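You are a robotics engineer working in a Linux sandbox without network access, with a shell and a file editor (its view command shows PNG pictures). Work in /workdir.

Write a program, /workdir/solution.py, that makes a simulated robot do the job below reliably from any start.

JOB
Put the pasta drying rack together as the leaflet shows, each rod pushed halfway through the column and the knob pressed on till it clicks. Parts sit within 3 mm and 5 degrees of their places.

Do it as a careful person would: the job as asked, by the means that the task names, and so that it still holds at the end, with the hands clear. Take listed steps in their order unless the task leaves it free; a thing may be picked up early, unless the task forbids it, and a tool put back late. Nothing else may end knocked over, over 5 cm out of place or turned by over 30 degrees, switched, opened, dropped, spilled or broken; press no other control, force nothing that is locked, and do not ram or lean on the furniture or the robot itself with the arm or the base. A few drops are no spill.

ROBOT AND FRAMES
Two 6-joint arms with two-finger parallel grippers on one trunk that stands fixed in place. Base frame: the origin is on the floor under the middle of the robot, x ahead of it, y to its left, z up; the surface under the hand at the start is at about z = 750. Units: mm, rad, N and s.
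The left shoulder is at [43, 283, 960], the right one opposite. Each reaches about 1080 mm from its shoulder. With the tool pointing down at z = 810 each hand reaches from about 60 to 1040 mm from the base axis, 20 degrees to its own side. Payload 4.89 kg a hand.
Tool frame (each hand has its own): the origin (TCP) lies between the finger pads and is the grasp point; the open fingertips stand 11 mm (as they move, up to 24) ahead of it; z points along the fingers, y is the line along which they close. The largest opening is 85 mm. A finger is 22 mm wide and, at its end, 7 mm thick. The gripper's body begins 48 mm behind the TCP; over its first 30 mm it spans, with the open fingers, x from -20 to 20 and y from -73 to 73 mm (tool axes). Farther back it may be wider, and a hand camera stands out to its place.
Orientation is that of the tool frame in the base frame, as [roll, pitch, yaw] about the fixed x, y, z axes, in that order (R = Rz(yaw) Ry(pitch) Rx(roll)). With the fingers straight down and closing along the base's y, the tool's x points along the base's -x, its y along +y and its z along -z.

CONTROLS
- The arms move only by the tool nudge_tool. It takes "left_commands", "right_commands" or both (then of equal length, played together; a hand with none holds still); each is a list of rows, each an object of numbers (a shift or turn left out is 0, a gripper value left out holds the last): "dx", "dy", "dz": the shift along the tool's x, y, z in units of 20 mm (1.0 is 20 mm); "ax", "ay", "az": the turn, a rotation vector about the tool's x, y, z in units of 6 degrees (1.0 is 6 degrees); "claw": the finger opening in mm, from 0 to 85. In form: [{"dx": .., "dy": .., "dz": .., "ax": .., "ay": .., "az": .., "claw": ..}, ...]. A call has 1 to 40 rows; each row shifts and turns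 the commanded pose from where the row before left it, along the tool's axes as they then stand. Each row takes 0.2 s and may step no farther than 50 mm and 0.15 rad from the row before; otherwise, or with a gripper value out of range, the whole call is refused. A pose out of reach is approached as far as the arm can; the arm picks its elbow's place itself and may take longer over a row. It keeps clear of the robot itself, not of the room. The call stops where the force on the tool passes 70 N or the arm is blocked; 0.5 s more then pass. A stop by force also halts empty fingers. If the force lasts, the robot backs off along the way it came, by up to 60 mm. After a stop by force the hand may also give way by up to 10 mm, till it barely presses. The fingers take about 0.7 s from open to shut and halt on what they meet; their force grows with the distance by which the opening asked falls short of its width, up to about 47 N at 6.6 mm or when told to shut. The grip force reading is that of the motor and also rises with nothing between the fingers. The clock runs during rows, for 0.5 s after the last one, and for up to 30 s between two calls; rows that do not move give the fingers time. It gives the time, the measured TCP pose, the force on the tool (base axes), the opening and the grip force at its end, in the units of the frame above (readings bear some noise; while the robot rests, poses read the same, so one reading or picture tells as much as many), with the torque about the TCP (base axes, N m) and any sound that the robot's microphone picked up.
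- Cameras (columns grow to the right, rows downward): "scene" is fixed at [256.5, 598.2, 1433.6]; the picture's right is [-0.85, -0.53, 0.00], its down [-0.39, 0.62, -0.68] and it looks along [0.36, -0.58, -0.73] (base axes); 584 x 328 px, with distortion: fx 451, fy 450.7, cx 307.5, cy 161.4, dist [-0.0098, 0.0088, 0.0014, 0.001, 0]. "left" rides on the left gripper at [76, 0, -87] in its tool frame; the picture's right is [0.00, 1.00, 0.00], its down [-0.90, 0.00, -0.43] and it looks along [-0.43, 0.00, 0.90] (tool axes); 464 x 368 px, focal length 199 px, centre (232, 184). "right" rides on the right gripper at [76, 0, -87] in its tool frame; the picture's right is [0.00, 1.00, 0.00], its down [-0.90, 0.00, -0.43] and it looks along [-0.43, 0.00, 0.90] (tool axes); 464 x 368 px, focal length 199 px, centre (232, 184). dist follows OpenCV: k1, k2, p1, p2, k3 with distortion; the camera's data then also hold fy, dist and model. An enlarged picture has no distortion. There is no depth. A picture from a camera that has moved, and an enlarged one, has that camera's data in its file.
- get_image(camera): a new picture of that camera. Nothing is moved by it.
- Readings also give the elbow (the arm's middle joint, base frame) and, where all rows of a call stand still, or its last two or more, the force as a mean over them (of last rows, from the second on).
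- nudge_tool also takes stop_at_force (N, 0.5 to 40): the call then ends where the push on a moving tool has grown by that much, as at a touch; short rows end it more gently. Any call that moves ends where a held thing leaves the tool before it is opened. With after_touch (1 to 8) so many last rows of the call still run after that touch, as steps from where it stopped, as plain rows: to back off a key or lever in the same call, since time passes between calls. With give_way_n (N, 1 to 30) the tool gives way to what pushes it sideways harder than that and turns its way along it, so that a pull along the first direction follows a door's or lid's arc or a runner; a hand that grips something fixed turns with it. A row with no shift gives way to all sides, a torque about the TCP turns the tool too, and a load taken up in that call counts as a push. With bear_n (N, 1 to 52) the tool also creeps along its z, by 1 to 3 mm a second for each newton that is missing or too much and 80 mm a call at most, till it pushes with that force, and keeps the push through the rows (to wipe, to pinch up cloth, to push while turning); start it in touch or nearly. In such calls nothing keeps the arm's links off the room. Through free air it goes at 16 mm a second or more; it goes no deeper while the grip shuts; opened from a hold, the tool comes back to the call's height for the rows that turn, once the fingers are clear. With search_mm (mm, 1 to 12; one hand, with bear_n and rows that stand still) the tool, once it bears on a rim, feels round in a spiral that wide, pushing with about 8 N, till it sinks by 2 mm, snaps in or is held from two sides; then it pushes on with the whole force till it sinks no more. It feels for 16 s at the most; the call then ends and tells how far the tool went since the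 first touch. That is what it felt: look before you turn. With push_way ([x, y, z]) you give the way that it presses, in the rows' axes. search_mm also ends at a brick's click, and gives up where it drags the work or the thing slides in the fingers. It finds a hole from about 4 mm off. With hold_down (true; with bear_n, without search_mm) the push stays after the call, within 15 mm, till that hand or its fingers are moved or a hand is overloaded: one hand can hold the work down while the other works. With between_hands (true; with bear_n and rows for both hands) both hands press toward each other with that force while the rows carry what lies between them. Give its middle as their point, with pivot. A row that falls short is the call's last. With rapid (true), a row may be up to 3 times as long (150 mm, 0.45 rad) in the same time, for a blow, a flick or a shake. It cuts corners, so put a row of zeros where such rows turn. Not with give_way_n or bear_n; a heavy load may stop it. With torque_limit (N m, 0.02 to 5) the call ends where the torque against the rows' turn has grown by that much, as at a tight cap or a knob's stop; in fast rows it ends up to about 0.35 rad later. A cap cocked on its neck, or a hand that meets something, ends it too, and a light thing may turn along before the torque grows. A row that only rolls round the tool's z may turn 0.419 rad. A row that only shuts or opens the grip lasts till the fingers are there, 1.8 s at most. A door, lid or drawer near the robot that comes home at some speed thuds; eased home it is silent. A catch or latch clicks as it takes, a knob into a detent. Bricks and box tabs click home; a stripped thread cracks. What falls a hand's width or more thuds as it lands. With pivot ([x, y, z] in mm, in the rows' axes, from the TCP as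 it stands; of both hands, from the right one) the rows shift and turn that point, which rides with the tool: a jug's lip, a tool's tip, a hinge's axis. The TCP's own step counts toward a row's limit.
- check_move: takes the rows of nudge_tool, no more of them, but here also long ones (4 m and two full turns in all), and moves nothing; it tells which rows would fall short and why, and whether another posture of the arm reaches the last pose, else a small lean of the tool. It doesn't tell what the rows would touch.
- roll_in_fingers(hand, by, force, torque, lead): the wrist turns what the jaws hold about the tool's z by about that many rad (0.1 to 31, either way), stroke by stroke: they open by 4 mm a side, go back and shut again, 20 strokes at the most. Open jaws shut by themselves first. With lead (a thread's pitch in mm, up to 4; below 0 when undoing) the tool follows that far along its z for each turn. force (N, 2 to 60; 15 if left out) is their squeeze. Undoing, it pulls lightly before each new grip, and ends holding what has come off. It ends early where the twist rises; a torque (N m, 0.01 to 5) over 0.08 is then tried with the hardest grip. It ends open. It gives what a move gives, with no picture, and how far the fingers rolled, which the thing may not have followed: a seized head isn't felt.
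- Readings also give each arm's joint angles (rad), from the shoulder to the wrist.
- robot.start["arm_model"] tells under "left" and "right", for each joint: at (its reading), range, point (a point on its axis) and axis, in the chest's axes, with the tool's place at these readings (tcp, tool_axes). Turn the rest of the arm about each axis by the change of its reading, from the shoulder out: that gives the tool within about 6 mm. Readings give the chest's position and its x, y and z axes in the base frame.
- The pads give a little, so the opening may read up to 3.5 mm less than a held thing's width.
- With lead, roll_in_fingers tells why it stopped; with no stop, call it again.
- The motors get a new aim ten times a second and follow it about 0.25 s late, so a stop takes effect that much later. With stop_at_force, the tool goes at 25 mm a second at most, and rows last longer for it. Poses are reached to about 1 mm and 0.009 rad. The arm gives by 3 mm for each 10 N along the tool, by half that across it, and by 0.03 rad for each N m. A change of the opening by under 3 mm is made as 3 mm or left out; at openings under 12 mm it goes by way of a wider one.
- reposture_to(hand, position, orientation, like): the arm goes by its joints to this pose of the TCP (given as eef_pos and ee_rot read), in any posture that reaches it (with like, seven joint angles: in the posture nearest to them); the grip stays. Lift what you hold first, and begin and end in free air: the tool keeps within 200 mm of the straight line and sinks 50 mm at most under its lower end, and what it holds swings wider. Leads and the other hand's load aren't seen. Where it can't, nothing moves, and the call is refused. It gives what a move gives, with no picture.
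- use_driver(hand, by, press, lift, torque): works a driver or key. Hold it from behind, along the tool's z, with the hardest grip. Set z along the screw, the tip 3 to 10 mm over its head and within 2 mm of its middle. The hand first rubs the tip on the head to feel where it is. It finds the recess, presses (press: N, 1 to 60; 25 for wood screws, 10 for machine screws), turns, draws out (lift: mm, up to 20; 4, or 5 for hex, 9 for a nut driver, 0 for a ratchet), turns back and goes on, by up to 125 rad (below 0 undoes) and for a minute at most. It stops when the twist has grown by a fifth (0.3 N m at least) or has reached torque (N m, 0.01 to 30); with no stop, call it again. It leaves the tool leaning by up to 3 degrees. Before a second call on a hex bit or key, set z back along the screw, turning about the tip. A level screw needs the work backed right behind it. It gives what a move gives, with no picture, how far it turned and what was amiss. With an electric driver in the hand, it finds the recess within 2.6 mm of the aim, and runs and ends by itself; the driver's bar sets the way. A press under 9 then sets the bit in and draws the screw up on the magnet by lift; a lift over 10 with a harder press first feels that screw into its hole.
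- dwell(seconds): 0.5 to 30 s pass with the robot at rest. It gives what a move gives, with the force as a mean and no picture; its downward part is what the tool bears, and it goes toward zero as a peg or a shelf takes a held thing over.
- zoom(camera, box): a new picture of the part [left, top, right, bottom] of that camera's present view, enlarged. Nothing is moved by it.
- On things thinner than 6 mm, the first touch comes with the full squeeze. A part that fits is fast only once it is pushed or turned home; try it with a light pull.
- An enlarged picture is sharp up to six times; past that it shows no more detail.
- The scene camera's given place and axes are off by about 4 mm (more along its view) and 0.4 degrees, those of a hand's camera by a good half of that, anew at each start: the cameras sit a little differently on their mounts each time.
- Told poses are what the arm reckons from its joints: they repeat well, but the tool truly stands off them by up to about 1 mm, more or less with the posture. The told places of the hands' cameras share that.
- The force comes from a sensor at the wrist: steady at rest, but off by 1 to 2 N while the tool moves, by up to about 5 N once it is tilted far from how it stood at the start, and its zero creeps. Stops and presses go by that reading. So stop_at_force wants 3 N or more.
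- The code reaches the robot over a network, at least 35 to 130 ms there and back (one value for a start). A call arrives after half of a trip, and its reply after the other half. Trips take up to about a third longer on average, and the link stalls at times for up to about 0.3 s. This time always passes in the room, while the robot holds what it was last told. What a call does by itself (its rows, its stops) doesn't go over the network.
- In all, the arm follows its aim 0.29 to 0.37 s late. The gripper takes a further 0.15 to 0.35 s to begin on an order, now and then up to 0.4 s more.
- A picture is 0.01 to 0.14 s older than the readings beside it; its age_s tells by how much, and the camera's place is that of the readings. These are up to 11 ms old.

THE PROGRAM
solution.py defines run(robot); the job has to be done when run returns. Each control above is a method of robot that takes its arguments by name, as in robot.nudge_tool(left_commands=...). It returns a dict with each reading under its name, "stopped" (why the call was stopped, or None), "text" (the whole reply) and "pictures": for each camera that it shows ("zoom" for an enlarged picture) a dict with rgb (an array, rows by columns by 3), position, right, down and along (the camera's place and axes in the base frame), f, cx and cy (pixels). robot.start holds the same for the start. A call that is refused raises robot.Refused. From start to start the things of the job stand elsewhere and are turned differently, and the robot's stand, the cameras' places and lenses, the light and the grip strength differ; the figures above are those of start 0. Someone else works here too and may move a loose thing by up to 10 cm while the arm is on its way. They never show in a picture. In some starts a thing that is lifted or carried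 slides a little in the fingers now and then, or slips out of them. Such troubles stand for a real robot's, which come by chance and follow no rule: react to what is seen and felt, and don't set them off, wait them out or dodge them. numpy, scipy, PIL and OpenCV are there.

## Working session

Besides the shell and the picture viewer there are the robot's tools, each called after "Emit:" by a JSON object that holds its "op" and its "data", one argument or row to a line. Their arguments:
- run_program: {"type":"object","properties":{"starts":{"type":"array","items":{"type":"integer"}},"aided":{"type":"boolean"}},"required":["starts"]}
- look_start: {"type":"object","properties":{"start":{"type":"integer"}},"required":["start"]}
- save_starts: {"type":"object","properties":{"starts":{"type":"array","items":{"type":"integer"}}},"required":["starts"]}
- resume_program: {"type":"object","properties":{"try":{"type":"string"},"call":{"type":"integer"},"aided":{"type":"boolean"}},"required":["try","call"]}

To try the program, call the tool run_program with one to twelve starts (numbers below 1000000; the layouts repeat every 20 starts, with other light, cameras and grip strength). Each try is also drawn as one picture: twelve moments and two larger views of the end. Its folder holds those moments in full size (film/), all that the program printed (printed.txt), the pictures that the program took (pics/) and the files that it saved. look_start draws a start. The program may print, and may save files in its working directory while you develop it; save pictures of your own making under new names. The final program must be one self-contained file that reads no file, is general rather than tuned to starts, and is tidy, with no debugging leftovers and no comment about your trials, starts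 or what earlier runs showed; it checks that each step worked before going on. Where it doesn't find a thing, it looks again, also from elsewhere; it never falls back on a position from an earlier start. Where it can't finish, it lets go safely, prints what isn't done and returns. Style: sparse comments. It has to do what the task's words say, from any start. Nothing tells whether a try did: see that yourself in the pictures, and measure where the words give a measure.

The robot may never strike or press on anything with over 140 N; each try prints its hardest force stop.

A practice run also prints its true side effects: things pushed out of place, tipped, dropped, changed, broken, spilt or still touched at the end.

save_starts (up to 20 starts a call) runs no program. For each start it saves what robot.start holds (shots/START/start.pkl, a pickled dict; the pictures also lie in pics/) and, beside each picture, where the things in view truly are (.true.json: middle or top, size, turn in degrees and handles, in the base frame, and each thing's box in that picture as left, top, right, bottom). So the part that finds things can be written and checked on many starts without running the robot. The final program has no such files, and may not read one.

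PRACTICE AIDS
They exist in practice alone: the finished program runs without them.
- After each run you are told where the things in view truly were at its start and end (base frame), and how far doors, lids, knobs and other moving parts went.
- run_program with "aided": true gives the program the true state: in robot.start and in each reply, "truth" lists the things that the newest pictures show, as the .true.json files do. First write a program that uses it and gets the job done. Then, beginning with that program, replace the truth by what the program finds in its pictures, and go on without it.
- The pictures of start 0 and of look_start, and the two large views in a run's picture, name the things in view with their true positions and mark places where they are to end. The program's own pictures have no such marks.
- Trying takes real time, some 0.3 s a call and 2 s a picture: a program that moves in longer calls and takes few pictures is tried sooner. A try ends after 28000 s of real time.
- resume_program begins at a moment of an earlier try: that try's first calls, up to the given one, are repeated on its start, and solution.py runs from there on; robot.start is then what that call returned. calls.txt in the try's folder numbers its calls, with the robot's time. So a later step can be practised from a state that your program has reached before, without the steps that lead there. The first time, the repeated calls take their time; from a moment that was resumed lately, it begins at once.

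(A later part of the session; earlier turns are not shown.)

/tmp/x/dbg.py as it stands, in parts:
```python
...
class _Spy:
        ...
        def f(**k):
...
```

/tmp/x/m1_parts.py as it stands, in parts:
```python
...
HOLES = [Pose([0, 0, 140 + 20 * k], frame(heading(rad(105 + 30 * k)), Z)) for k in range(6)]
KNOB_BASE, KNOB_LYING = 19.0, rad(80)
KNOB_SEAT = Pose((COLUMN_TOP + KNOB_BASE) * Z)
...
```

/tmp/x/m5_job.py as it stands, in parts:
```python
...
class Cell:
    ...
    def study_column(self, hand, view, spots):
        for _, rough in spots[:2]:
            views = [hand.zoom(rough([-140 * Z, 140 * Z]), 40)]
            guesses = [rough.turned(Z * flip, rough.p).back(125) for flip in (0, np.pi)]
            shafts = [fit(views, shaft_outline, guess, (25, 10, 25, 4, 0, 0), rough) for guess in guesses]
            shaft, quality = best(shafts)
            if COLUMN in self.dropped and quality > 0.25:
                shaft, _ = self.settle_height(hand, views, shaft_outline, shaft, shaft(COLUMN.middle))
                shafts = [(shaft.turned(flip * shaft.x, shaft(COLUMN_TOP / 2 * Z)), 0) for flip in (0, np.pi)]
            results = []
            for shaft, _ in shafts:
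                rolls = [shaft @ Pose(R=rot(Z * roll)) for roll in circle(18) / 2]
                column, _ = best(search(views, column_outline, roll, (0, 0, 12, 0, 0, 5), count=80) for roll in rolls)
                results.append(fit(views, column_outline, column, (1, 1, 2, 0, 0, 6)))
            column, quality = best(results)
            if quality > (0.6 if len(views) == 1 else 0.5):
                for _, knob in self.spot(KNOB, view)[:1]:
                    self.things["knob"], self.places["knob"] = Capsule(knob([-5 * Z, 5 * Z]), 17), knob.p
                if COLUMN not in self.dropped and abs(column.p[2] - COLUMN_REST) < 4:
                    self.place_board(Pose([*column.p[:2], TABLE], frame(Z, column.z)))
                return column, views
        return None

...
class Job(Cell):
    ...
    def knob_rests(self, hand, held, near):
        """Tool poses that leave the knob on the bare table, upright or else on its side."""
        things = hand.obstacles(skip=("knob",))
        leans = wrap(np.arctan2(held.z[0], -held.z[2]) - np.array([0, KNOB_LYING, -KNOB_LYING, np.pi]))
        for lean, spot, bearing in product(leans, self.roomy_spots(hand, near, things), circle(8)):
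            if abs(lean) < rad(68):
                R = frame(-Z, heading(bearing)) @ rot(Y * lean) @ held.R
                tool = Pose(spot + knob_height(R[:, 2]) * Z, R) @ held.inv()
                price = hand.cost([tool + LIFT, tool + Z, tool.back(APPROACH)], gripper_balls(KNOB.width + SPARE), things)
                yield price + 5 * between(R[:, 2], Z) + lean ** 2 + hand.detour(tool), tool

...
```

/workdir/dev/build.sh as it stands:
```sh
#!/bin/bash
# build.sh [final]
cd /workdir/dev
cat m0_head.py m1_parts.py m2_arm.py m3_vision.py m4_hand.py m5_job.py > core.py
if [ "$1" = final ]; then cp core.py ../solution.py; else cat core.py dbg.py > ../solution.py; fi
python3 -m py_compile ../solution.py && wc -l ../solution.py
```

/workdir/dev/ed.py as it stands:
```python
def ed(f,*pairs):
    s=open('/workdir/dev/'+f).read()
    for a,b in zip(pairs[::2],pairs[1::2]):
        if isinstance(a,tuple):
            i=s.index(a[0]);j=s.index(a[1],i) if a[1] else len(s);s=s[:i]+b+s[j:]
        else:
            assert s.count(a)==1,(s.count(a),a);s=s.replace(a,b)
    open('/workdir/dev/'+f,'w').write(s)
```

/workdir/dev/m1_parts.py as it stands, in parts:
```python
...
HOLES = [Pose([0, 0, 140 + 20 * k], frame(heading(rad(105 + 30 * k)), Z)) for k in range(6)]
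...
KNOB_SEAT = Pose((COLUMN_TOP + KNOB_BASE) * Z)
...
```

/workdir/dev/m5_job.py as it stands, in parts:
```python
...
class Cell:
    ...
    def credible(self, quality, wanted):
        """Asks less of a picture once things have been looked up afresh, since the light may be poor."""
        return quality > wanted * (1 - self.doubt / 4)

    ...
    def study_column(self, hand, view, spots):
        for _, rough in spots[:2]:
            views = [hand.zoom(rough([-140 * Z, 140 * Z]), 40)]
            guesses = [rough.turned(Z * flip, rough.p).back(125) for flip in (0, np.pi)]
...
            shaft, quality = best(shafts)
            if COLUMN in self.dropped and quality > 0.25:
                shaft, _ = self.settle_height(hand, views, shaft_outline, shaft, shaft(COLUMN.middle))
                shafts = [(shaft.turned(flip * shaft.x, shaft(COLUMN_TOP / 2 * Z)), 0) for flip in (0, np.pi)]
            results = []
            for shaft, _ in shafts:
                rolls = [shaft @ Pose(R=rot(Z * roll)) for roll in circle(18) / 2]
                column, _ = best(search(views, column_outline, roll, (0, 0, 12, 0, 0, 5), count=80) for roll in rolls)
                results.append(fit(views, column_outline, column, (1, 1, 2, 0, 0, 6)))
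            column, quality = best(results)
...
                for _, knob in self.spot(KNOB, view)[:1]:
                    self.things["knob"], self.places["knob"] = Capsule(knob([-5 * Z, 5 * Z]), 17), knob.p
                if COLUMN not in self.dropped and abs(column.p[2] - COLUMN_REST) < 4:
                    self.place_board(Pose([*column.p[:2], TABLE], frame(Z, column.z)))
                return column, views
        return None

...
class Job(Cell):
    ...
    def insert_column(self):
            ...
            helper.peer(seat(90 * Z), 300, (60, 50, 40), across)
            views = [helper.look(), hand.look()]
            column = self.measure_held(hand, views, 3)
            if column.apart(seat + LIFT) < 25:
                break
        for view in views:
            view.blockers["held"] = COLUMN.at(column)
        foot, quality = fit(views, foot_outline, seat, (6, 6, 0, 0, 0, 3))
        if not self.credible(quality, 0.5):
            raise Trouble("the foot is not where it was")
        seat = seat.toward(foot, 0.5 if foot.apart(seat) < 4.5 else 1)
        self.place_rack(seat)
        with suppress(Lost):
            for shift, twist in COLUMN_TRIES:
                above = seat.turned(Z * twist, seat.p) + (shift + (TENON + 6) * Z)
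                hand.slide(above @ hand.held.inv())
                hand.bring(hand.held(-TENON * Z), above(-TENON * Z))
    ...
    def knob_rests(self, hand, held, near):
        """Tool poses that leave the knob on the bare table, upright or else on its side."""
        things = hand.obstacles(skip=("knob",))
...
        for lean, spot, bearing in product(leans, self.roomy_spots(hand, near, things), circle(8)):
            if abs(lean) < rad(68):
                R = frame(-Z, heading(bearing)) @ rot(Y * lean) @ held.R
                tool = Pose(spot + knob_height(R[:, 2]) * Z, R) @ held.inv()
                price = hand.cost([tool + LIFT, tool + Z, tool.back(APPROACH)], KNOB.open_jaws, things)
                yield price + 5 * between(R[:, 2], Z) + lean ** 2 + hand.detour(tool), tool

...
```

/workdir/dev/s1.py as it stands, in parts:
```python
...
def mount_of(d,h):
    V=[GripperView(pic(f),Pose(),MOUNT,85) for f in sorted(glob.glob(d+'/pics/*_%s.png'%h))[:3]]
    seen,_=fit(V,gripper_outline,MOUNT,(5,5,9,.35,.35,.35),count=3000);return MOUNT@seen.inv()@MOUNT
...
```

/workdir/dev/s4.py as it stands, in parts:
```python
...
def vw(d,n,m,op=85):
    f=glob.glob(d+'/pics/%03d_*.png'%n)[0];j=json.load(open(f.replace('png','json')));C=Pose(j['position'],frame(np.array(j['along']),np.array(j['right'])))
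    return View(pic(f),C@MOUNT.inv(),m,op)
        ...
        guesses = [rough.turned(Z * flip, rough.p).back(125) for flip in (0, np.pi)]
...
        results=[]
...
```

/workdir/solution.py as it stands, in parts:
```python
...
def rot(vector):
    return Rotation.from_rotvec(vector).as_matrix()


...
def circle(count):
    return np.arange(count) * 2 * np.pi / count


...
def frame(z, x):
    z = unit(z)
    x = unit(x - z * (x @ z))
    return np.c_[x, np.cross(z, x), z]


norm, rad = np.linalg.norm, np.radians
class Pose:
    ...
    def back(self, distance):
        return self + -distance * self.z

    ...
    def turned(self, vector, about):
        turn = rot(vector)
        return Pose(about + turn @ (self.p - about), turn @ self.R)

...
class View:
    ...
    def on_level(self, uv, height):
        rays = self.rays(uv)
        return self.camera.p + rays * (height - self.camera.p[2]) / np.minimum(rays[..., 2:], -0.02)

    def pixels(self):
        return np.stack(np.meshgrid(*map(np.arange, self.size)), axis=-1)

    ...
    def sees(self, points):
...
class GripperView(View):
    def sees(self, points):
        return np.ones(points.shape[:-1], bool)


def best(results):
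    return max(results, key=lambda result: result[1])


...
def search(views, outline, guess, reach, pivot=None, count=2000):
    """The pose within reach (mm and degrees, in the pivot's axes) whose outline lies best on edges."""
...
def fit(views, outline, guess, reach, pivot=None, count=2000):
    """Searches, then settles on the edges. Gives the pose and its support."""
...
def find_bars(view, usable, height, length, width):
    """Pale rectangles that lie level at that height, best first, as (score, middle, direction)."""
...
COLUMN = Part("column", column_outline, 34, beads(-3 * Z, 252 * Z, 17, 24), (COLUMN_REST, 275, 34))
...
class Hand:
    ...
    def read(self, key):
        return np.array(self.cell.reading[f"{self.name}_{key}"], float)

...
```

```bash
cd /workdir/dev; cmp ../solution.py bak38/solution.py && echo "solution = bak38"; grep -n "KNOB_LYING" m[0-5]_*.py; python3 - <<'EOF'
from ed import ed
ed('m1_parts.py','KNOB_BASE, KNOB_LYING = 19.0, rad(80)','KNOB_BASE, KNOB_TILTS = 19.0, rad([0, 10, -10, 80, -80, 92, -92, 180])')
ed('m5_job.py','- np.array([0, KNOB_LYING, -KNOB_LYING, np.pi]))','- KNOB_TILTS)',
'''            shafts = [fit(views, shaft_outline, guess, (25, 10, 25, 4, 0, 0), rough) for guess in guesses]
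''','''            shafts = [fit(views, shaft_outline, guess, (rise, 10, 25, 4, 0, 0), rough)
                      for guess, rise in product(guesses, (1, 25))]
''',
'            if quality > (0.6 if len(views) == 1 else 0.5):','            if self.credible(quality, 0.6 if len(views) == 1 else 0.5):')
ed('s4.py','shafts = [best(fit(views, shaft_outline, guess, (up, 10, 25, 4, 0, 0), rough) for up in (3,25)) for guess in guesses]','shafts = [fit(views, shaft_outline, guess, (up, 10, 25, 4, 0, 0), rough) for guess,up in product(guesses,(1,25))]',
"[(p.p.round(1).tolist(),round(q,2)) for p,q in shafts],","")
EOF
./build.sh final; python3 s4.py | head -6
cat > s6.py <<'EOF'
exec(open('s4.py').read().split("if __name__")[0])
for d in sorted(glob.glob('/workdir/runs/03[28]_start*')):
    m=mount_of(d,'left');N=[int(f.split('/')[-1][:3]) for f in sorted(glob.glob(d+'/pics/*.png'))]
    view=vw(d,N[9],m);views=[vw(d,N[10],m)];c=views[0].on_level(views[0].size/2,783)
    g=view.on_level(view.pixels(),775);us=view.sees(g)&(norm(g-c,axis=-1)<200)
    s,mid,way=find_bars(view,us,*COLUMN.bar)[0];rough=Pose(mid,frame(way,Z))
    guesses = [rough.turned(Z * flip, rough.p).back(125) for flip in (0, np.pi)];results=[]
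    for guess,up in product(guesses,(1,25)):
        shaft,_=fit(views, shaft_outline, guess, (up, 10, 25, 4, 0, 0), rough)
        column, sc = best(search(views, column_outline, shaft @ Pose(R=rot(Z * roll)), (0, 0, 12, 0, 0, 5), count=80) for roll in circle(18)/2)
        results.append(fit(views, column_outline, column, (1, 1, 2, 0, 0, 6)))
    print(d[-8:],best(results)[0](124.5*Z).round(1),[round(q,2) for p,q in results])
EOF
python3 s6.py
```

```text
solution = bak38
m1_parts.py:12:KNOB_BASE, KNOB_LYING = 19.0, rad(80)
m5_job.py:730:        leans = wrap(np.arctan2(held.z[0], -held.z[2]) - np.array([0, KNOB_LYING, -KNOB_LYING, np.pi]))
1943 ../solution.py
18 [634. 166. 783.] [([769.9, 136.2, 783.0], 0.31, 0.57), ([764.2, 137.0, 798.5], 0.2, 0.6), ([515.5, 190.5, 783.0], 0.54, 0.86), ([511.0, 191.0, 795.5], 0.34, 0.71)]
24 [634. 166. 783.] [([769.3, 136.2, 783.2], 0.25, 0.58), ([763.3, 137.1, 797.2], 0.14, 0.59), ([515.0, 190.5, 783.1], 0.71, 0.89), ([515.0, 190.5, 783.1], 0.7, 0.89)]
30 [634. 167. 783.] [([769.5, 136.3, 783.1], 0.2, 0.58), ([763.8, 137.2, 797.8], 0.2, 0.6), ([515.2, 190.5, 783.1], 0.72, 0.89), ([511.5, 191.0, 793.6], 0.4, 0.75)]
36 [636. 168. 783.] [([769.2, 136.9, 783.3], 0.22, 0.58), ([763.5, 137.9, 798.6], 0.2, 0.6), ([514.9, 191.4, 783.2], 0.63, 0.87), ([512.6, 191.6, 795.0], 0.31, 0.71)]
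42 [636. 168. 783.] [([769.1, 136.8, 783.0], 0.23, 0.57), ([769.1, 136.8, 783.0], 0.23, 0.57), ([514.9, 191.3, 783.0], 0.61, 0.86), ([510.2, 192.0, 795.5], 0.35, 0.71)]
61 [635. 168. 783.] [([769.7, 136.0, 782.9], 0.26, 0.59), ([769.7, 135.9, 782.9], 0.25, 0.59), ([515.4, 190.3, 782.9], 0.69, 0.91), ([515.4, 190.3, 782.8], 0.69, 0.91)]
_start84 [600.  322.8 783.1] [0.71, 0.71, 0.25, 0.24]
_start85 [727.7 261.6 782.8] [0.74, 0.73, 0.3, 0.3]
_start86 [572.3 256.5 782.5] [0.87, 0.87, 0.25, 0.25]
_start87 [663.9 397.6 782.5] [0.93, 0.93, 0.27, 0.27]
_start88 [746.3 271.1 782.7] [0.97, 0.97, 0.36, 0.28]
_start89 [682.9 214.9 782.8] [0.94, 0.94, 0.18, 0.11]
_start90 [651.7 314.3 782.2] [0.84, 0.84, 0.25, 0.23]
_start91 [736.5 308.5 783. ] [0.81, 0.8, 0.26, 0.26]
_start92 [606.3 163.9 783.3] [0.28, 0.28, 0.82, 0.8]
_start93 [596.  274.9 783.3] [0.71, 0.69, 0.22, 0.22]
_start94 [668.7 226.9 782.2] [0.97, 0.97, 0.27, 0.29]
_start95 [704.8 259.5 782.5] [0.95, 0.95, 0.28, 0.28]
start100 [598.5 316.4 782.4] [0.89, 0.89, 0.28, 0.27]
start101 [629.1 314.1 782.7] [0.23, 0.23, 0.89, 0.91]
start102 [637.3 164.5 783. ] [0.31, 0.21, 0.54, 0.34]
start103 [527.2 382.9 783.1] [0.26, 0.21, 0.6, 0.6]
start104 [601.  321.9 782.8] [0.76, 0.76, 0.25, 0.25]
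start105 [727.3 261.4 782. ] [0.94, 0.95, 0.3, 0.31]
start106 [573.  256.4 782.4] [0.93, 0.95, 0.31, 0.32]
start107 [663.  396.4 782.6] [0.94, 0.95, 0.3, 0.3]
_start96 [605.1 252.3 782.8] [0.24, 0.25, 0.68, 0.69]
_start97 [549.3 258.3 783. ] [0.84, 0.83, 0.23, 0.22]
_start98 [706.5 333.  783. ] [0.81, 0.83, 0.31, 0.31]
_start99 [536.9 158.5 782.3] [0.9, 0.91, 0.29, 0.29]
```

```bash
cd /workdir/dev; python3 - <<'EOF'
from ed import ed
ed('m5_job.py','self.credible(quality, 0.6 if len(views) == 1 else 0.5)','self.credible(quality, 0.5)')
EOF
./build.sh final; python3 lint.py | tail -1; diff bak38/solution.py ../solution.py; mkdir -p bak39; cp m[0-5]_*.py ../solution.py bak39/
```

```text
1943 ../solution.py
longest line 120
106c106
< KNOB_BASE, KNOB_LYING = 19.0, rad(80)
---
> KNOB_BASE, KNOB_TILTS = 19.0, rad([0, 10, -10, 80, -80, 92, -92, 180])
1203c1203,1204
<             shafts = [fit(views, shaft_outline, guess, (25, 10, 25, 4, 0, 0), rough) for guess in guesses]
---
>             shafts = [fit(views, shaft_outline, guess, (rise, 10, 25, 4, 0, 0), rough)
>                       for guess, rise in product(guesses, (1, 25))]
1214c1215
<             if quality > (0.6 if len(views) == 1 else 0.5):
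---
>             if self.credible(quality, 0.5):
1746c1747
<         leans = wrap(np.arctan2(held.z[0], -held.z[2]) - np.array([0, KNOB_LYING, -KNOB_LYING, np.pi]))
---
>         leans = wrap(np.arctan2(held.z[0], -held.z[2]) - KNOB_TILTS)
```

Emit:
{"op": "run_program", "data": {
  "starts": [108,109,110,111,112,113,114,115,116,119,122,127]
}}

```text
start 108: the program ran to its end; ended at 608 s after 273 calls; force stops 0; side effects: none; picture: runs/039_start108/film.png
truly, at the start (base frame, mm): pasta rack foot middle [713.0, 31.0, 762.0], turned 136.0 degrees; rack column middle [746.0, 271.0, 783.0], turned -79.0 degrees; drying rod middle [726.0, -187.0, 775.0], turned 8.0 degrees; drying rod middle [732.0, -227.0, 775.0], turned 8.0 degrees; drying rod middle [737.0, -266.0, 775.0], turned 8.0 degrees; drying rod middle [743.0, -306.0, 775.0], turned 8.0 degrees; drying rod middle [749.0, -346.0, 775.0], turned 8.0 degrees; drying rod middle [754.0, -385.0, 775.0], turned 8.0 degrees; rack knob middle [754.0, 329.0, 774.0], turned -161.0 degrees; rod board middle [740.0, -287.0, 763.0], turned -82.0 degrees; column board middle [743.0, 287.0, 762.0], turned -79.0 degrees
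truly, at the end (base frame, mm): pasta rack foot middle [716.0, 30.0, 762.0], turned 136.0 degrees; rack column middle [716.0, 29.0, 898.0], turned 135.0 degrees; drying rod middle [715.0, 28.0, 913.0], turned 60.0 degrees; drying rod middle [716.0, 29.0, 933.0], turned 90.0 degrees; drying rod middle [716.0, 30.0, 953.0], turned 120.0 degrees; drying rod middle [716.0, 29.0, 973.0], turned -30.0 degrees; drying rod middle [716.0, 29.0, 993.0], turned 0.0 degrees; drying rod middle [716.0, 29.0, 1013.0], turned 31.0 degrees; rack knob middle [716.0, 29.0, 1051.0], turned 159.0 degrees

start 109: the program ran to its end; ended at 1046 s after 449 calls; force stops 0; side effects: none; picture: runs/039_start109/film.png
truly, at the start (base frame, mm): pasta rack foot middle [699.0, -40.0, 762.0], turned -70.0 degrees; rack column middle [681.0, 217.0, 783.0], turned -87.0 degrees; drying rod middle [701.0, -279.0, 775.0], turned 1.0 degrees; drying rod middle [702.0, -319.0, 775.0], turned 1.0 degrees; drying rod middle [702.0, -359.0, 775.0], turned 1.0 degrees; drying rod middle [703.0, -399.0, 775.0], turned 1.0 degrees; drying rod middle [703.0, -439.0, 775.0], turned 1.0 degrees; drying rod middle [704.0, -479.0, 775.0], turned 1.0 degrees; rack knob middle [648.0, 279.0, 774.0], turned 32.0 degrees; rod board middle [703.0, -380.0, 763.0], turned -89.0 degrees; column board middle [681.0, 234.0, 762.0], turned -87.0 degrees
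truly, at the end (base frame, mm): pasta rack foot middle [699.0, -40.0, 762.0], turned -70.0 degrees; rack column middle [699.0, -40.0, 898.0], turned -72.0 degrees; drying rod middle [699.0, -39.0, 913.0], turned 34.0 degrees; drying rod middle [699.0, -40.0, 933.0], turned 64.0 degrees; drying rod middle [699.0, -40.0, 953.0], turned 93.0 degrees; drying rod middle [699.0, -39.0, 973.0], turned 124.0 degrees; drying rod middle [699.0, -40.0, 993.0], turned -26.0 degrees; drying rod middle [699.0, -40.0, 1013.0], turned 4.0 degrees; rack knob middle [699.0, -40.0, 1051.0], turned -21.0 degrees; rod board middle [703.0, -379.0, 763.0], turned -89.0 degrees

start 110: the program ran to its end; ended at 742 s after 341 calls; force stops 0; side effects: none; picture: runs/039_start110/film.png
truly, at the start (base frame, mm): pasta rack foot middle [721.0, 63.0, 762.0], turned -107.0 degrees; rack column middle [652.0, 314.0, 783.0], turned -84.0 degrees; drying rod middle [608.0, -129.0, 775.0], turned 1.0 degrees; drying rod middle [608.0, -169.0, 775.0], turned 1.0 degrees; drying rod middle [608.0, -209.0, 775.0], turned 1.0 degrees; drying rod middle [609.0, -249.0, 775.0], turned 1.0 degrees; drying rod middle [609.0, -289.0, 775.0], turned 1.0 degrees; drying rod middle [610.0, -329.0, 775.0], turned 1.0 degrees; rack knob middle [608.0, 157.0, 766.0], turned 179.0 degrees; rod board middle [609.0, -230.0, 763.0], turned -89.0 degrees; column board middle [651.0, 331.0, 762.0], turned -84.0 degrees
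truly, at the end (base frame, mm): pasta rack foot middle [721.0, 63.0, 762.0], turned -107.0 degrees; rack column middle [721.0, 63.0, 898.0], turned -107.0 degrees; drying rod middle [721.0, 64.0, 913.0], turned -3.0 degrees; drying rod middle [721.0, 63.0, 933.0], turned 28.0 degrees; drying rod middle [721.0, 64.0, 953.0], turned 57.0 degrees; drying rod middle [721.0, 63.0, 973.0], turned 87.0 degrees; drying rod middle [721.0, 64.0, 993.0], turned 118.0 degrees; drying rod middle [720.0, 64.0, 1013.0], turned -32.0 degrees; rack knob middle [721.0, 63.0, 1051.0], turned -119.0 degrees; column board middle [651.0, 331.0, 762.0], turned -84.0 degrees; rod board middle [609.0, -230.0, 763.0], turned -89.0 degrees

start 111: the program ran to its end; ended at 689 s after 314 calls; force stops 0; side effects: none; picture: runs/039_start111/film.png
truly, at the start (base frame, mm): pasta rack foot middle [736.0, -15.0, 762.0], turned -148.0 degrees; rack column middle [737.0, 307.0, 783.0], turned -86.0 degrees; drying rod middle [735.0, -231.0, 775.0], turned 5.0 degrees; drying rod middle [738.0, -270.0, 775.0], turned 5.0 degrees; drying rod middle [742.0, -310.0, 775.0], turned 5.0 degrees; drying rod middle [745.0, -350.0, 775.0], turned 5.0 degrees; drying rod middle [748.0, -390.0, 775.0], turned 5.0 degrees; drying rod middle [751.0, -430.0, 775.0], turned 5.0 degrees; rack knob middle [630.0, 201.0, 766.0], turned 140.0 degrees; column board middle [737.0, 324.0, 762.0], turned -86.0 degrees; rod board middle [743.0, -331.0, 763.0], turned -85.0 degrees
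truly, at the end (base frame, mm): pasta rack foot middle [737.0, -14.0, 762.0], turned -149.0 degrees; rack column middle [737.0, -14.0, 898.0], turned -149.0 degrees; drying rod middle [737.0, -14.0, 913.0], turned 137.0 degrees; drying rod middle [738.0, -14.0, 933.0], turned -14.0 degrees; drying rod middle [737.0, -14.0, 953.0], turned 16.0 degrees; drying rod middle [736.0, -15.0, 973.0], turned 46.0 degrees; drying rod middle [737.0, -13.0, 993.0], turned 76.0 degrees; drying rod middle [737.0, -14.0, 1013.0], turned 106.0 degrees; rack knob middle [737.0, -14.0, 1051.0], turned 171.0 degrees; rod board middle [743.0, -330.0, 763.0], turned -85.0 degrees; column board middle [737.0, 324.0, 762.0], turned -86.0 degrees

start 112: the program ran to its end; ended at 614 s after 277 calls; force stops 0; side effects: none; picture: runs/039_start112/film.png
truly, at the start (base frame, mm): pasta rack foot middle [668.0, -69.0, 762.0], turned -21.0 degrees; rack column middle [606.0, 165.0, 783.0], turned -109.0 degrees; drying rod middle [582.0, -238.0, 775.0], turned -3.0 degrees; drying rod middle [580.0, -277.0, 775.0], turned -3.0 degrees; drying rod middle [578.0, -317.0, 775.0], turned -3.0 degrees; drying rod middle [576.0, -357.0, 775.0], turned -3.0 degrees; drying rod middle [574.0, -397.0, 775.0], turned -3.0 degrees; drying rod middle [572.0, -437.0, 775.0], turned -3.0 degrees; rack knob middle [485.0, 270.0, 774.0], turned -27.0 degrees; rod board middle [577.0, -338.0, 763.0], turned -93.0 degrees; column board middle [611.0, 180.0, 762.0], turned -109.0 degrees
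truly, at the end (base frame, mm): pasta rack foot middle [669.0, -68.0, 762.0], turned -21.0 degrees; rack column middle [668.0, -68.0, 898.0], turned 157.0 degrees; drying rod middle [669.0, -68.0, 913.0], turned 82.0 degrees; drying rod middle [669.0, -68.0, 933.0], turned 112.0 degrees; drying rod middle [668.0, -68.0, 953.0], turned -40.0 degrees; drying rod middle [668.0, -69.0, 973.0], turned -8.0 degrees; drying rod middle [669.0, -68.0, 993.0], turned 22.0 degrees; drying rod middle [669.0, -68.0, 1013.0], turned 53.0 degrees; rack knob middle [668.0, -68.0, 1051.0], turned -70.0 degrees; rod board middle [577.0, -337.0, 763.0], turned -93.0 degrees

start 113: the program ran to its end; ended at 702 s after 321 calls; force stops 0; side effects: none; picture: runs/039_start113/film.png
truly, at the start (base frame, mm): pasta rack foot middle [566.0, 71.0, 762.0], turned 143.0 degrees; rack column middle [597.0, 274.0, 783.0], turned -91.0 degrees; drying rod middle [609.0, -118.0, 775.0], turned -9.0 degrees; drying rod middle [603.0, -157.0, 775.0], turned -9.0 degrees; drying rod middle [597.0, -197.0, 775.0], turned -9.0 degrees; drying rod middle [590.0, -236.0, 775.0], turned -9.0 degrees; drying rod middle [584.0, -276.0, 775.0], turned -9.0 degrees; drying rod middle [578.0, -316.0, 775.0], turned -9.0 degrees; rack knob middle [574.0, 340.0, 774.0], turned 27.0 degrees; column board middle [597.0, 291.0, 762.0], turned -91.0 degrees; rod board middle [593.0, -217.0, 763.0], turned -99.0 degrees; pasta rack leaflet middle [897.0, 27.0, 883.0], turned -87.0 degrees
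truly, at the end (base frame, mm): pasta rack foot middle [566.0, 71.0, 762.0], turned 143.0 degrees; rack column middle [566.0, 72.0, 898.0], turned 143.0 degrees; drying rod middle [566.0, 72.0, 913.0], turned 67.0 degrees; drying rod middle [567.0, 72.0, 933.0], turned 97.0 degrees; drying rod middle [567.0, 71.0, 953.0], turned 127.0 degrees; drying rod middle [566.0, 72.0, 973.0], turned 158.0 degrees; drying rod middle [566.0, 71.0, 993.0], turned 8.0 degrees; drying rod middle [567.0, 72.0, 1013.0], turned 38.0 degrees; rack knob middle [566.0, 72.0, 1051.0], turned 58.0 degrees; column board middle [597.0, 291.0, 762.0], turned -91.0 degrees; rod board middle [594.0, -217.0, 763.0], turned -99.0 degrees

start 114: the program ran to its end; ended at 635 s after 281 calls; force stops 0; side effects: none; picture: runs/039_start114/film.png
truly, at the start (base frame, mm): pasta rack foot middle [670.0, -44.0, 762.0], turned 57.0 degrees; rack column middle [669.0, 225.0, 783.0], turned -81.0 degrees; drying rod middle [729.0, -266.0, 775.0], turned -19.0 degrees; drying rod middle [716.0, -304.0, 775.0], turned -19.0 degrees; drying rod middle [703.0, -342.0, 775.0], turned -19.0 degrees; drying rod middle [691.0, -380.0, 775.0], turned -19.0 degrees; drying rod middle [678.0, -417.0, 775.0], turned -19.0 degrees; drying rod middle [665.0, -455.0, 775.0], turned -19.0 degrees; rack knob middle [557.0, 298.0, 774.0], turned 129.0 degrees; column board middle [667.0, 242.0, 762.0], turned -81.0 degrees; rod board middle [697.0, -361.0, 763.0], turned -109.0 degrees
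truly, at the end (base frame, mm): pasta rack foot middle [669.0, -44.0, 762.0], turned 57.0 degrees; rack column middle [669.0, -45.0, 898.0], turned -121.0 degrees; drying rod middle [669.0, -45.0, 913.0], turned -16.0 degrees; drying rod middle [668.0, -45.0, 933.0], turned 14.0 degrees; drying rod middle [668.0, -45.0, 953.0], turned 44.0 degrees; drying rod middle [669.0, -45.0, 973.0], turned 74.0 degrees; drying rod middle [668.0, -44.0, 993.0], turned 104.0 degrees; drying rod middle [669.0, -44.0, 1013.0], turned 134.0 degrees; rack knob middle [669.0, -45.0, 1051.0], turned 120.0 degrees; rod board middle [697.0, -361.0, 763.0], turned -109.0 degrees; column board middle [667.0, 242.0, 762.0], turned -81.0 degrees

start 115: the program ran to its end; ended at 622 s after 281 calls; force stops 0; side effects: none; picture: runs/039_start115/film.png
truly, at the start (base frame, mm): pasta rack foot middle [706.0, 33.0, 762.0], turned -23.0 degrees; rack column middle [703.0, 260.0, 783.0], turned -85.0 degrees; drying rod middle [711.0, -169.0, 775.0], turned 17.0 degrees; drying rod middle [723.0, -207.0, 775.0], turned 17.0 degrees; drying rod middle [735.0, -245.0, 775.0], turned 17.0 degrees; drying rod middle [747.0, -284.0, 775.0], turned 17.0 degrees; drying rod middle [759.0, -322.0, 775.0], turned 17.0 degrees; drying rod middle [771.0, -360.0, 775.0], turned 17.0 degrees; rack knob middle [578.0, 320.0, 774.0], turned 91.0 degrees; column board middle [702.0, 277.0, 762.0], turned -85.0 degrees; rod board middle [741.0, -265.0, 763.0], turned -73.0 degrees
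truly, at the end (base frame, mm): pasta rack foot middle [706.0, 34.0, 762.0], turned -23.0 degrees; rack column middle [706.0, 34.0, 898.0], turned 157.0 degrees; drying rod middle [706.0, 34.0, 913.0], turned 82.0 degrees; drying rod middle [706.0, 34.0, 933.0], turned 112.0 degrees; drying rod middle [705.0, 35.0, 953.0], turned 144.0 degrees; drying rod middle [706.0, 34.0, 973.0], turned -8.0 degrees; drying rod middle [705.0, 34.0, 993.0], turned 22.0 degrees; drying rod middle [706.0, 34.0, 1013.0], turned 52.0 degrees; rack knob middle [706.0, 34.0, 1051.0], turned 67.0 degrees; column board middle [702.0, 277.0, 762.0], turned -85.0 degrees

start 116: the program ran to its end; ended at 675 s after 284 calls; force stops 0; side effects: none; picture: runs/039_start116/film.png
truly, at the start (base frame, mm): pasta rack foot middle [557.0, 10.0, 762.0], turned 159.0 degrees; rack column middle [605.0, 250.0, 783.0], turned -93.0 degrees; drying rod middle [586.0, -275.0, 775.0], turned -9.0 degrees; drying rod middle [580.0, -315.0, 775.0], turned -9.0 degrees; drying rod middle [573.0, -354.0, 775.0], turned -9.0 degrees; drying rod middle [567.0, -394.0, 775.0], turned -9.0 degrees; drying rod middle [560.0, -433.0, 775.0], turned -9.0 degrees; drying rod middle [554.0, -473.0, 775.0], turned -9.0 degrees; rack knob middle [453.0, 141.0, 766.0], turned -83.0 degrees; rod board middle [570.0, -375.0, 763.0], turned -99.0 degrees; column board middle [606.0, 267.0, 762.0], turned -93.0 degrees
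truly, at the end (base frame, mm): pasta rack foot middle [557.0, 11.0, 762.0], turned 159.0 degrees; rack column middle [557.0, 11.0, 898.0], turned 158.0 degrees; drying rod middle [556.0, 11.0, 913.0], turned 83.0 degrees; drying rod middle [557.0, 11.0, 933.0], turned 113.0 degrees; drying rod middle [557.0, 11.0, 953.0], turned 143.0 degrees; drying rod middle [556.0, 11.0, 973.0], turned -7.0 degrees; drying rod middle [557.0, 11.0, 993.0], turned 23.0 degrees; drying rod middle [557.0, 11.0, 1013.0], turned 54.0 degrees; rack knob middle [557.0, 11.0, 1051.0], turned 25.0 degrees; rod board middle [570.0, -374.0, 763.0], turned -99.0 degrees; column board middle [606.0, 267.0, 762.0], turned -93.0 degrees

start 119: the program ran to its end; ended at 726 s after 320 calls; force stops 0; side effects: none; picture: runs/039_start119/film.png
truly, at the start (base frame, mm): pasta rack foot middle [562.0, -71.0, 762.0], turned 28.0 degrees; rack column middle [537.0, 159.0, 783.0], turned -89.0 degrees; drying rod middle [524.0, -297.0, 775.0], turned 5.0 degrees; drying rod middle [527.0, -337.0, 775.0], turned 5.0 degrees; drying rod middle [530.0, -377.0, 775.0], turned 5.0 degrees; drying rod middle [533.0, -417.0, 775.0], turned 5.0 degrees; drying rod middle [537.0, -457.0, 775.0], turned 5.0 degrees; drying rod middle [540.0, -496.0, 775.0], turned 5.0 degrees; rack knob middle [463.0, 303.0, 766.0], turned 153.0 degrees; rod board middle [532.0, -397.0, 763.0], turned -85.0 degrees; column board middle [537.0, 176.0, 762.0], turned -89.0 degrees; pasta rack leaflet middle [855.0, -150.0, 883.0], turned -87.0 degrees
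truly, at the end (base frame, mm): pasta rack foot middle [562.0, -70.0, 762.0], turned 28.0 degrees; rack column middle [561.0, -70.0, 898.0], turned -152.0 degrees; drying rod middle [562.0, -70.0, 913.0], turned 133.0 degrees; drying rod middle [561.0, -70.0, 933.0], turned -18.0 degrees; drying rod middle [561.0, -70.0, 953.0], turned 13.0 degrees; drying rod middle [561.0, -70.0, 973.0], turned 43.0 degrees; drying rod middle [561.0, -69.0, 993.0], turned 73.0 degrees; drying rod middle [561.0, -70.0, 1013.0], turned 103.0 degrees; rack knob middle [561.0, -70.0, 1051.0], turned 16.0 degrees; rod board middle [532.0, -397.0, 763.0], turned -85.0 degrees; column board middle [537.0, 177.0, 762.0], turned -89.0 degrees

start 122: the program ran to its end; ended at 646 s after 299 calls; force stops 0; side effects: none; picture: runs/039_start122/film.png
truly, at the start (base frame, mm): pasta rack foot middle [698.0, -68.0, 762.0], turned 58.0 degrees; rack column middle [635.0, 165.0, 783.0], turned -102.0 degrees; drying rod middle [623.0, -313.0, 775.0], turned 2.0 degrees; drying rod middle [624.0, -353.0, 775.0], turned 2.0 degrees; drying rod middle [625.0, -393.0, 775.0], turned 2.0 degrees; drying rod middle [626.0, -433.0, 775.0], turned 2.0 degrees; drying rod middle [628.0, -473.0, 775.0], turned 2.0 degrees; drying rod middle [629.0, -513.0, 775.0], turned 2.0 degrees; rack knob middle [504.0, 252.0, 774.0], turned 62.0 degrees; column board middle [639.0, 181.0, 762.0], turned -102.0 degrees; rod board middle [626.0, -414.0, 763.0], turned -88.0 degrees
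truly, at the end (base frame, mm): pasta rack foot middle [698.0, -68.0, 762.0], turned 58.0 degrees; rack column middle [698.0, -68.0, 898.0], turned -121.0 degrees; drying rod middle [697.0, -68.0, 913.0], turned -16.0 degrees; drying rod middle [697.0, -68.0, 933.0], turned 14.0 degrees; drying rod middle [698.0, -68.0, 953.0], turned 44.0 degrees; drying rod middle [697.0, -67.0, 973.0], turned 74.0 degrees; drying rod middle [698.0, -68.0, 993.0], turned 104.0 degrees; drying rod middle [699.0, -68.0, 1013.0], turned 134.0 degrees; rack knob middle [698.0, -68.0, 1051.0], turned 53.0 degrees; rod board middle [626.0, -413.0, 763.0], turned -88.0 degrees

start 127: the program ran to its end; ended at 778 s after 334 calls; force stops 0; side effects: none; picture: runs/039_start127/film.png
truly, at the start (base frame, mm): pasta rack foot middle [630.0, 119.0, 762.0], turned -40.0 degrees; rack column middle [664.0, 397.0, 783.0], turned -92.0 degrees; drying rod middle [711.0, -89.0, 775.0], turned -7.0 degrees; drying rod middle [706.0, -128.0, 775.0], turned -7.0 degrees; drying rod middle [701.0, -168.0, 775.0], turned -7.0 degrees; drying rod middle [696.0, -208.0, 775.0], turned -7.0 degrees; drying rod middle [690.0, -247.0, 775.0], turned -7.0 degrees; drying rod middle [685.0, -287.0, 775.0], turned -7.0 degrees; rack knob middle [553.0, 280.0, 766.0], turned -175.0 degrees; rod board middle [698.0, -189.0, 763.0], turned -97.0 degrees; column board middle [665.0, 414.0, 762.0], turned -92.0 degrees
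truly, at the end (base frame, mm): pasta rack foot middle [629.0, 119.0, 762.0], turned -40.0 degrees; rack column middle [629.0, 119.0, 898.0], turned 140.0 degrees; drying rod middle [629.0, 119.0, 913.0], turned 65.0 degrees; drying rod middle [630.0, 119.0, 933.0], turned 95.0 degrees; drying rod middle [629.0, 120.0, 953.0], turned 124.0 degrees; drying rod middle [629.0, 119.0, 973.0], turned 157.0 degrees; drying rod middle [629.0, 119.0, 993.0], turned 5.0 degrees; drying rod middle [630.0, 118.0, 1013.0], turned 35.0 degrees; rack knob middle [629.0, 119.0, 1051.0], turned 151.0 degrees; column board middle [665.0, 415.0, 762.0], turned -92.0 degrees
```

```bash
cd /workdir/runs; for s in 108 109 110 111 112 113 114 115 116 119 122 127; do echo "$s: [$(tr '\n' ' ' < 039_start$s/printed.txt | cut -c1-150)] $(ls 039_start$s/pics | grep png | sed 's/.*_//; s/.png//; s/zoom/z/; s/right/R/; s/left/L/; s/scene/S/' | tr -d '\n')"; done; cmp ../solution.py 039_start108/solution.py && echo same
cat > ../dev/mn.py <<'EOF'
import sys,glob
from PIL import Image, ImageDraw
out,d=sys.argv[1:3]
fs=[f for f in sorted(glob.glob(d+'/pics/*.png'))[9:] if 'zoom' not in f];cols=8;w,h=225,178
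W=Image.new('RGB',(w*cols,h*((len(fs)+cols-1)//cols)))
for k,f in enumerate(fs):
    i=Image.open(f).convert('RGB').resize((w,h));ImageDraw.Draw(i).text((3,3),f.split('/')[-1],fill=(255,0,255));W.paste(i,((k%cols)*w,(k//cols)*h))
W.save(out)
EOF
python3 ../dev/mn.py ../pics/a.png 039_start109
```

```text
108: [] LRSLLRRLzLzLRLzLzzRzRLzzRzRzRzzRzRzRzzRzRzRzzRLzzRzRzRzzRzRzRzzRzLzzzzzz
109: [] LRSLLRRLzLzLRLzLzzRzRLzzRzRzRzRRzRLzzRzRzRzRzzRzRzRzzRzRzRLzzRzRzRzzRzRzLzzzLzzzzLzzzzLzzzLzzzzLzzzLzzzzLzzzzLzzzzzz
110: [] LRSLLRRLzLzLRLzLzzzzLzzRzRLzzRzRzRzRzzRzRzRRzzRLzzRzRzRzRzzRzRzRzzRzRzRzRLzzRzLzzzzzz
111: [] LRSLLRRLzLzLRLzLzzRzRLzzRzRzRRzzRzzRLzzRzRzRRzzRLzzRzRzRzRzzRzRzRzzRzRzRzzRzLzzzzzz
112: [] LRSLLRRLzLzLRLzLzzRzRRzRLzzRzRzRzRzzRzRzRzzRzRzRzzRzRzRzzRzRzRzzRzLzzzzzz
113: [] LRSLLRRLzLzLRLzLzzRzRLzzRzRzRzRzzRzRzRzRzzRzRzRzzRzRzRzRzzRzRzRzRzzRzRzLzzzzzz
114: [] LRSLLRRLzLzLRLzLzzRzRLzzRzRzRzRzzRzRzRzzRzRzRzRzzRzRzRzzRzRzRzzRzLzzzzzz
115: [] LRSLLRRLzLzLRLzLzzRzRLzzRzRzRzzRzRzRzzRzRzRzzRzRzRzRzzRzRzRzzRzLzzzLzzzzzz
116: [] LRSLLRRLzLzLRLzLzzzLzzzzLzzRzRLzzRzRzRzzRzRzRzzRzRzRzzRzRzRzzRzRzRzzRzLzzzzzz
119: [] LRSLLRRLzLzLRLzLzzzzLzzzzLzzRzRLzzRzRzRzzRzRzRLzzRzRzRzzRzRzRzzRzRzRzRzzRzLzzzzzz
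122: [] LRSLLRRLzLzLRLzLzzRzRLzzRzRzRzzRzRzRzzRzRzRzRzzRzRzRzRzzRzRzRzRzzRzLzzzzzz
127: [] LRSLLRRLzLzLRLzLzzzzLzzzzLzzRzRLzzRzRzRzzRzRzRzzRzRzRLzzRzRzRLzzRzRzRzRzzRzRzLzzzzzz
same
```

View /workdir/pics/a.png

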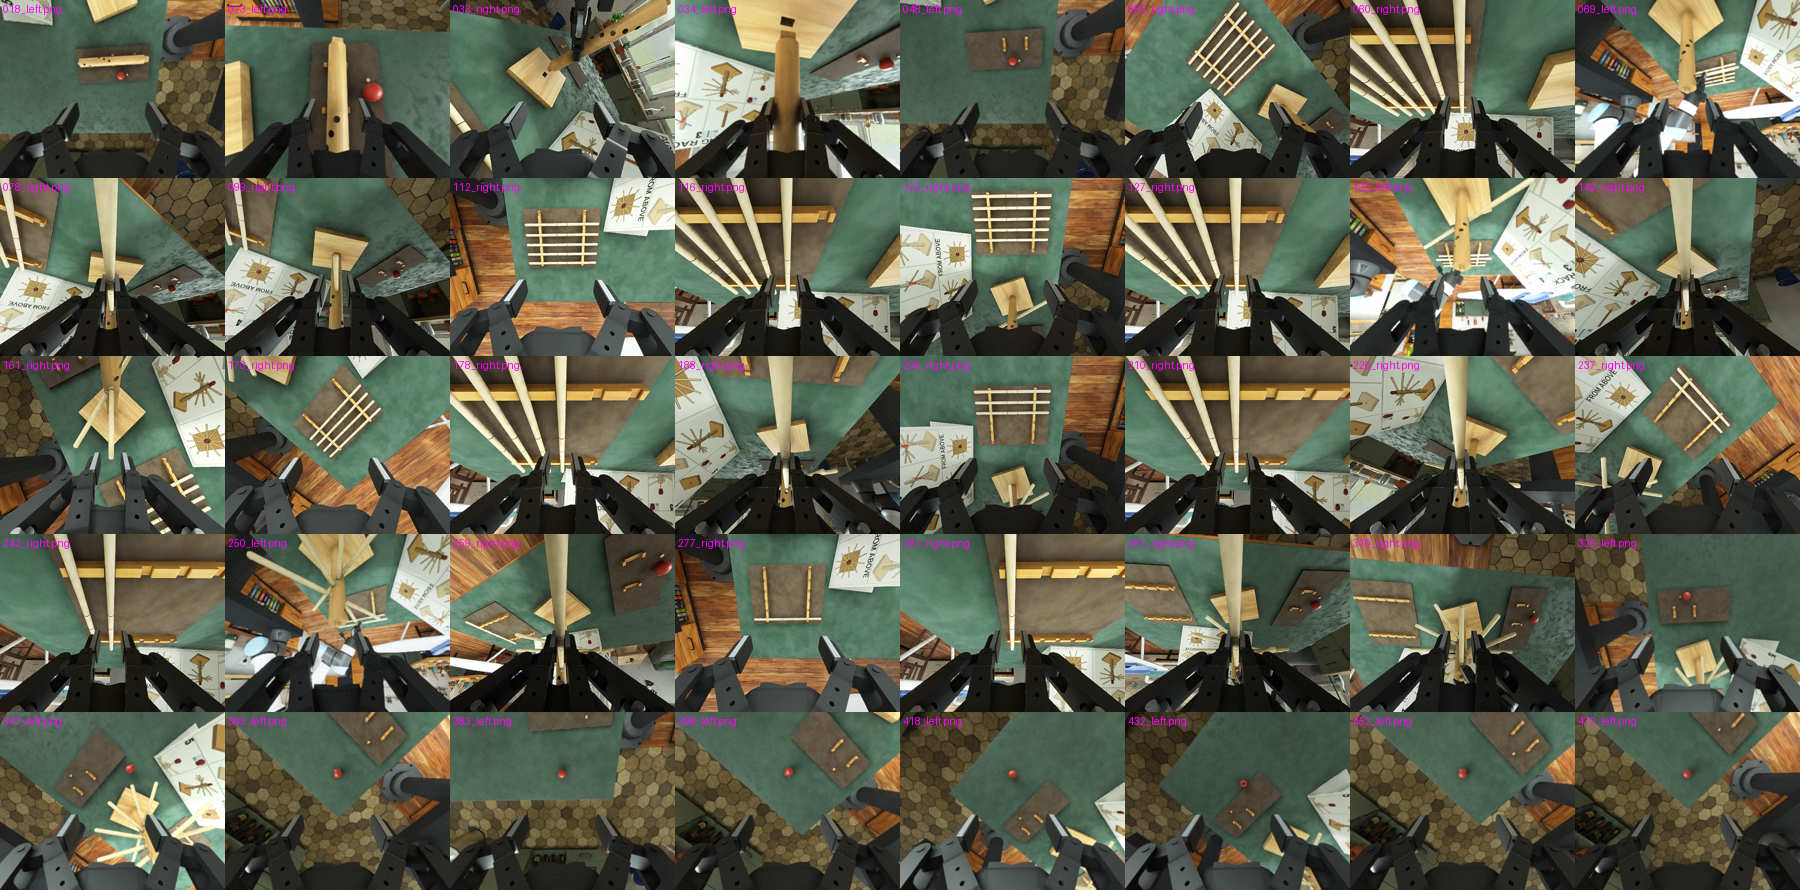

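```bash
cd /workdir/runs; python3 - <<'EOF'
import glob,re
from PIL import Image, ImageDraw
def files(s): return sorted(glob.glob('039_start%d/pics/*.png'%s))
def code(fs): return ''.join({'zoom':'z','right':'R','left':'L','scene':'S'}[f.split('_')[-1][:-4]] for f in fs)
rows=[]
for s in (109,110,111,112,115):
    fs=files(s);c=code(fs)
    for m in re.finditer('(?=RzRRz)',c): rows.append((s,[fs[m.start()+i] for i in (1,2,4)]))
    for m in re.finditer('(?=LzzzL)',c):
        if m.start()>30: rows.append((s,[fs[m.start()+i] for i in (2,3,6)]))
w,h=290,230;W=Image.new('RGB',(6*w+20,h*((len(rows)+1)//2)))
for k,(s,fs) in enumerate(rows):
    print(s,[f.split('/')[-1] for f in fs])
    for j,f in enumerate(fs):
        i=Image.open(f).convert('RGB').resize((w,h));ImageDraw.Draw(i).text((3,3),'%d %s'%(s,f.split('/')[-1]),fill=(255,255,0));W.paste(i,((k%2)*(3*w+20)+j*w,k//2*h))
W.save('../pics/a.png')
EOF
```

```text
109 ['113_zoom.png', '116_right.png', '123_zoom.png']
109 ['329_zoom.png', '333_zoom.png', '344_zoom.png']
109 ['386_zoom.png', '389_zoom.png', '401_zoom.png']
109 ['421_zoom.png', '424_zoom.png', '435_zoom.png']
110 ['173_zoom.png', '176_right.png', '189_zoom.png']
111 ['098_zoom.png', '102_right.png', '114_zoom.png']
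111 ['162_zoom.png', '165_right.png', '177_zoom.png']
112 ['055_zoom.png', '059_right.png', '064_zoom.png']
115 ['289_zoom.png', '292_zoom.png', '298_zoom.png']
```

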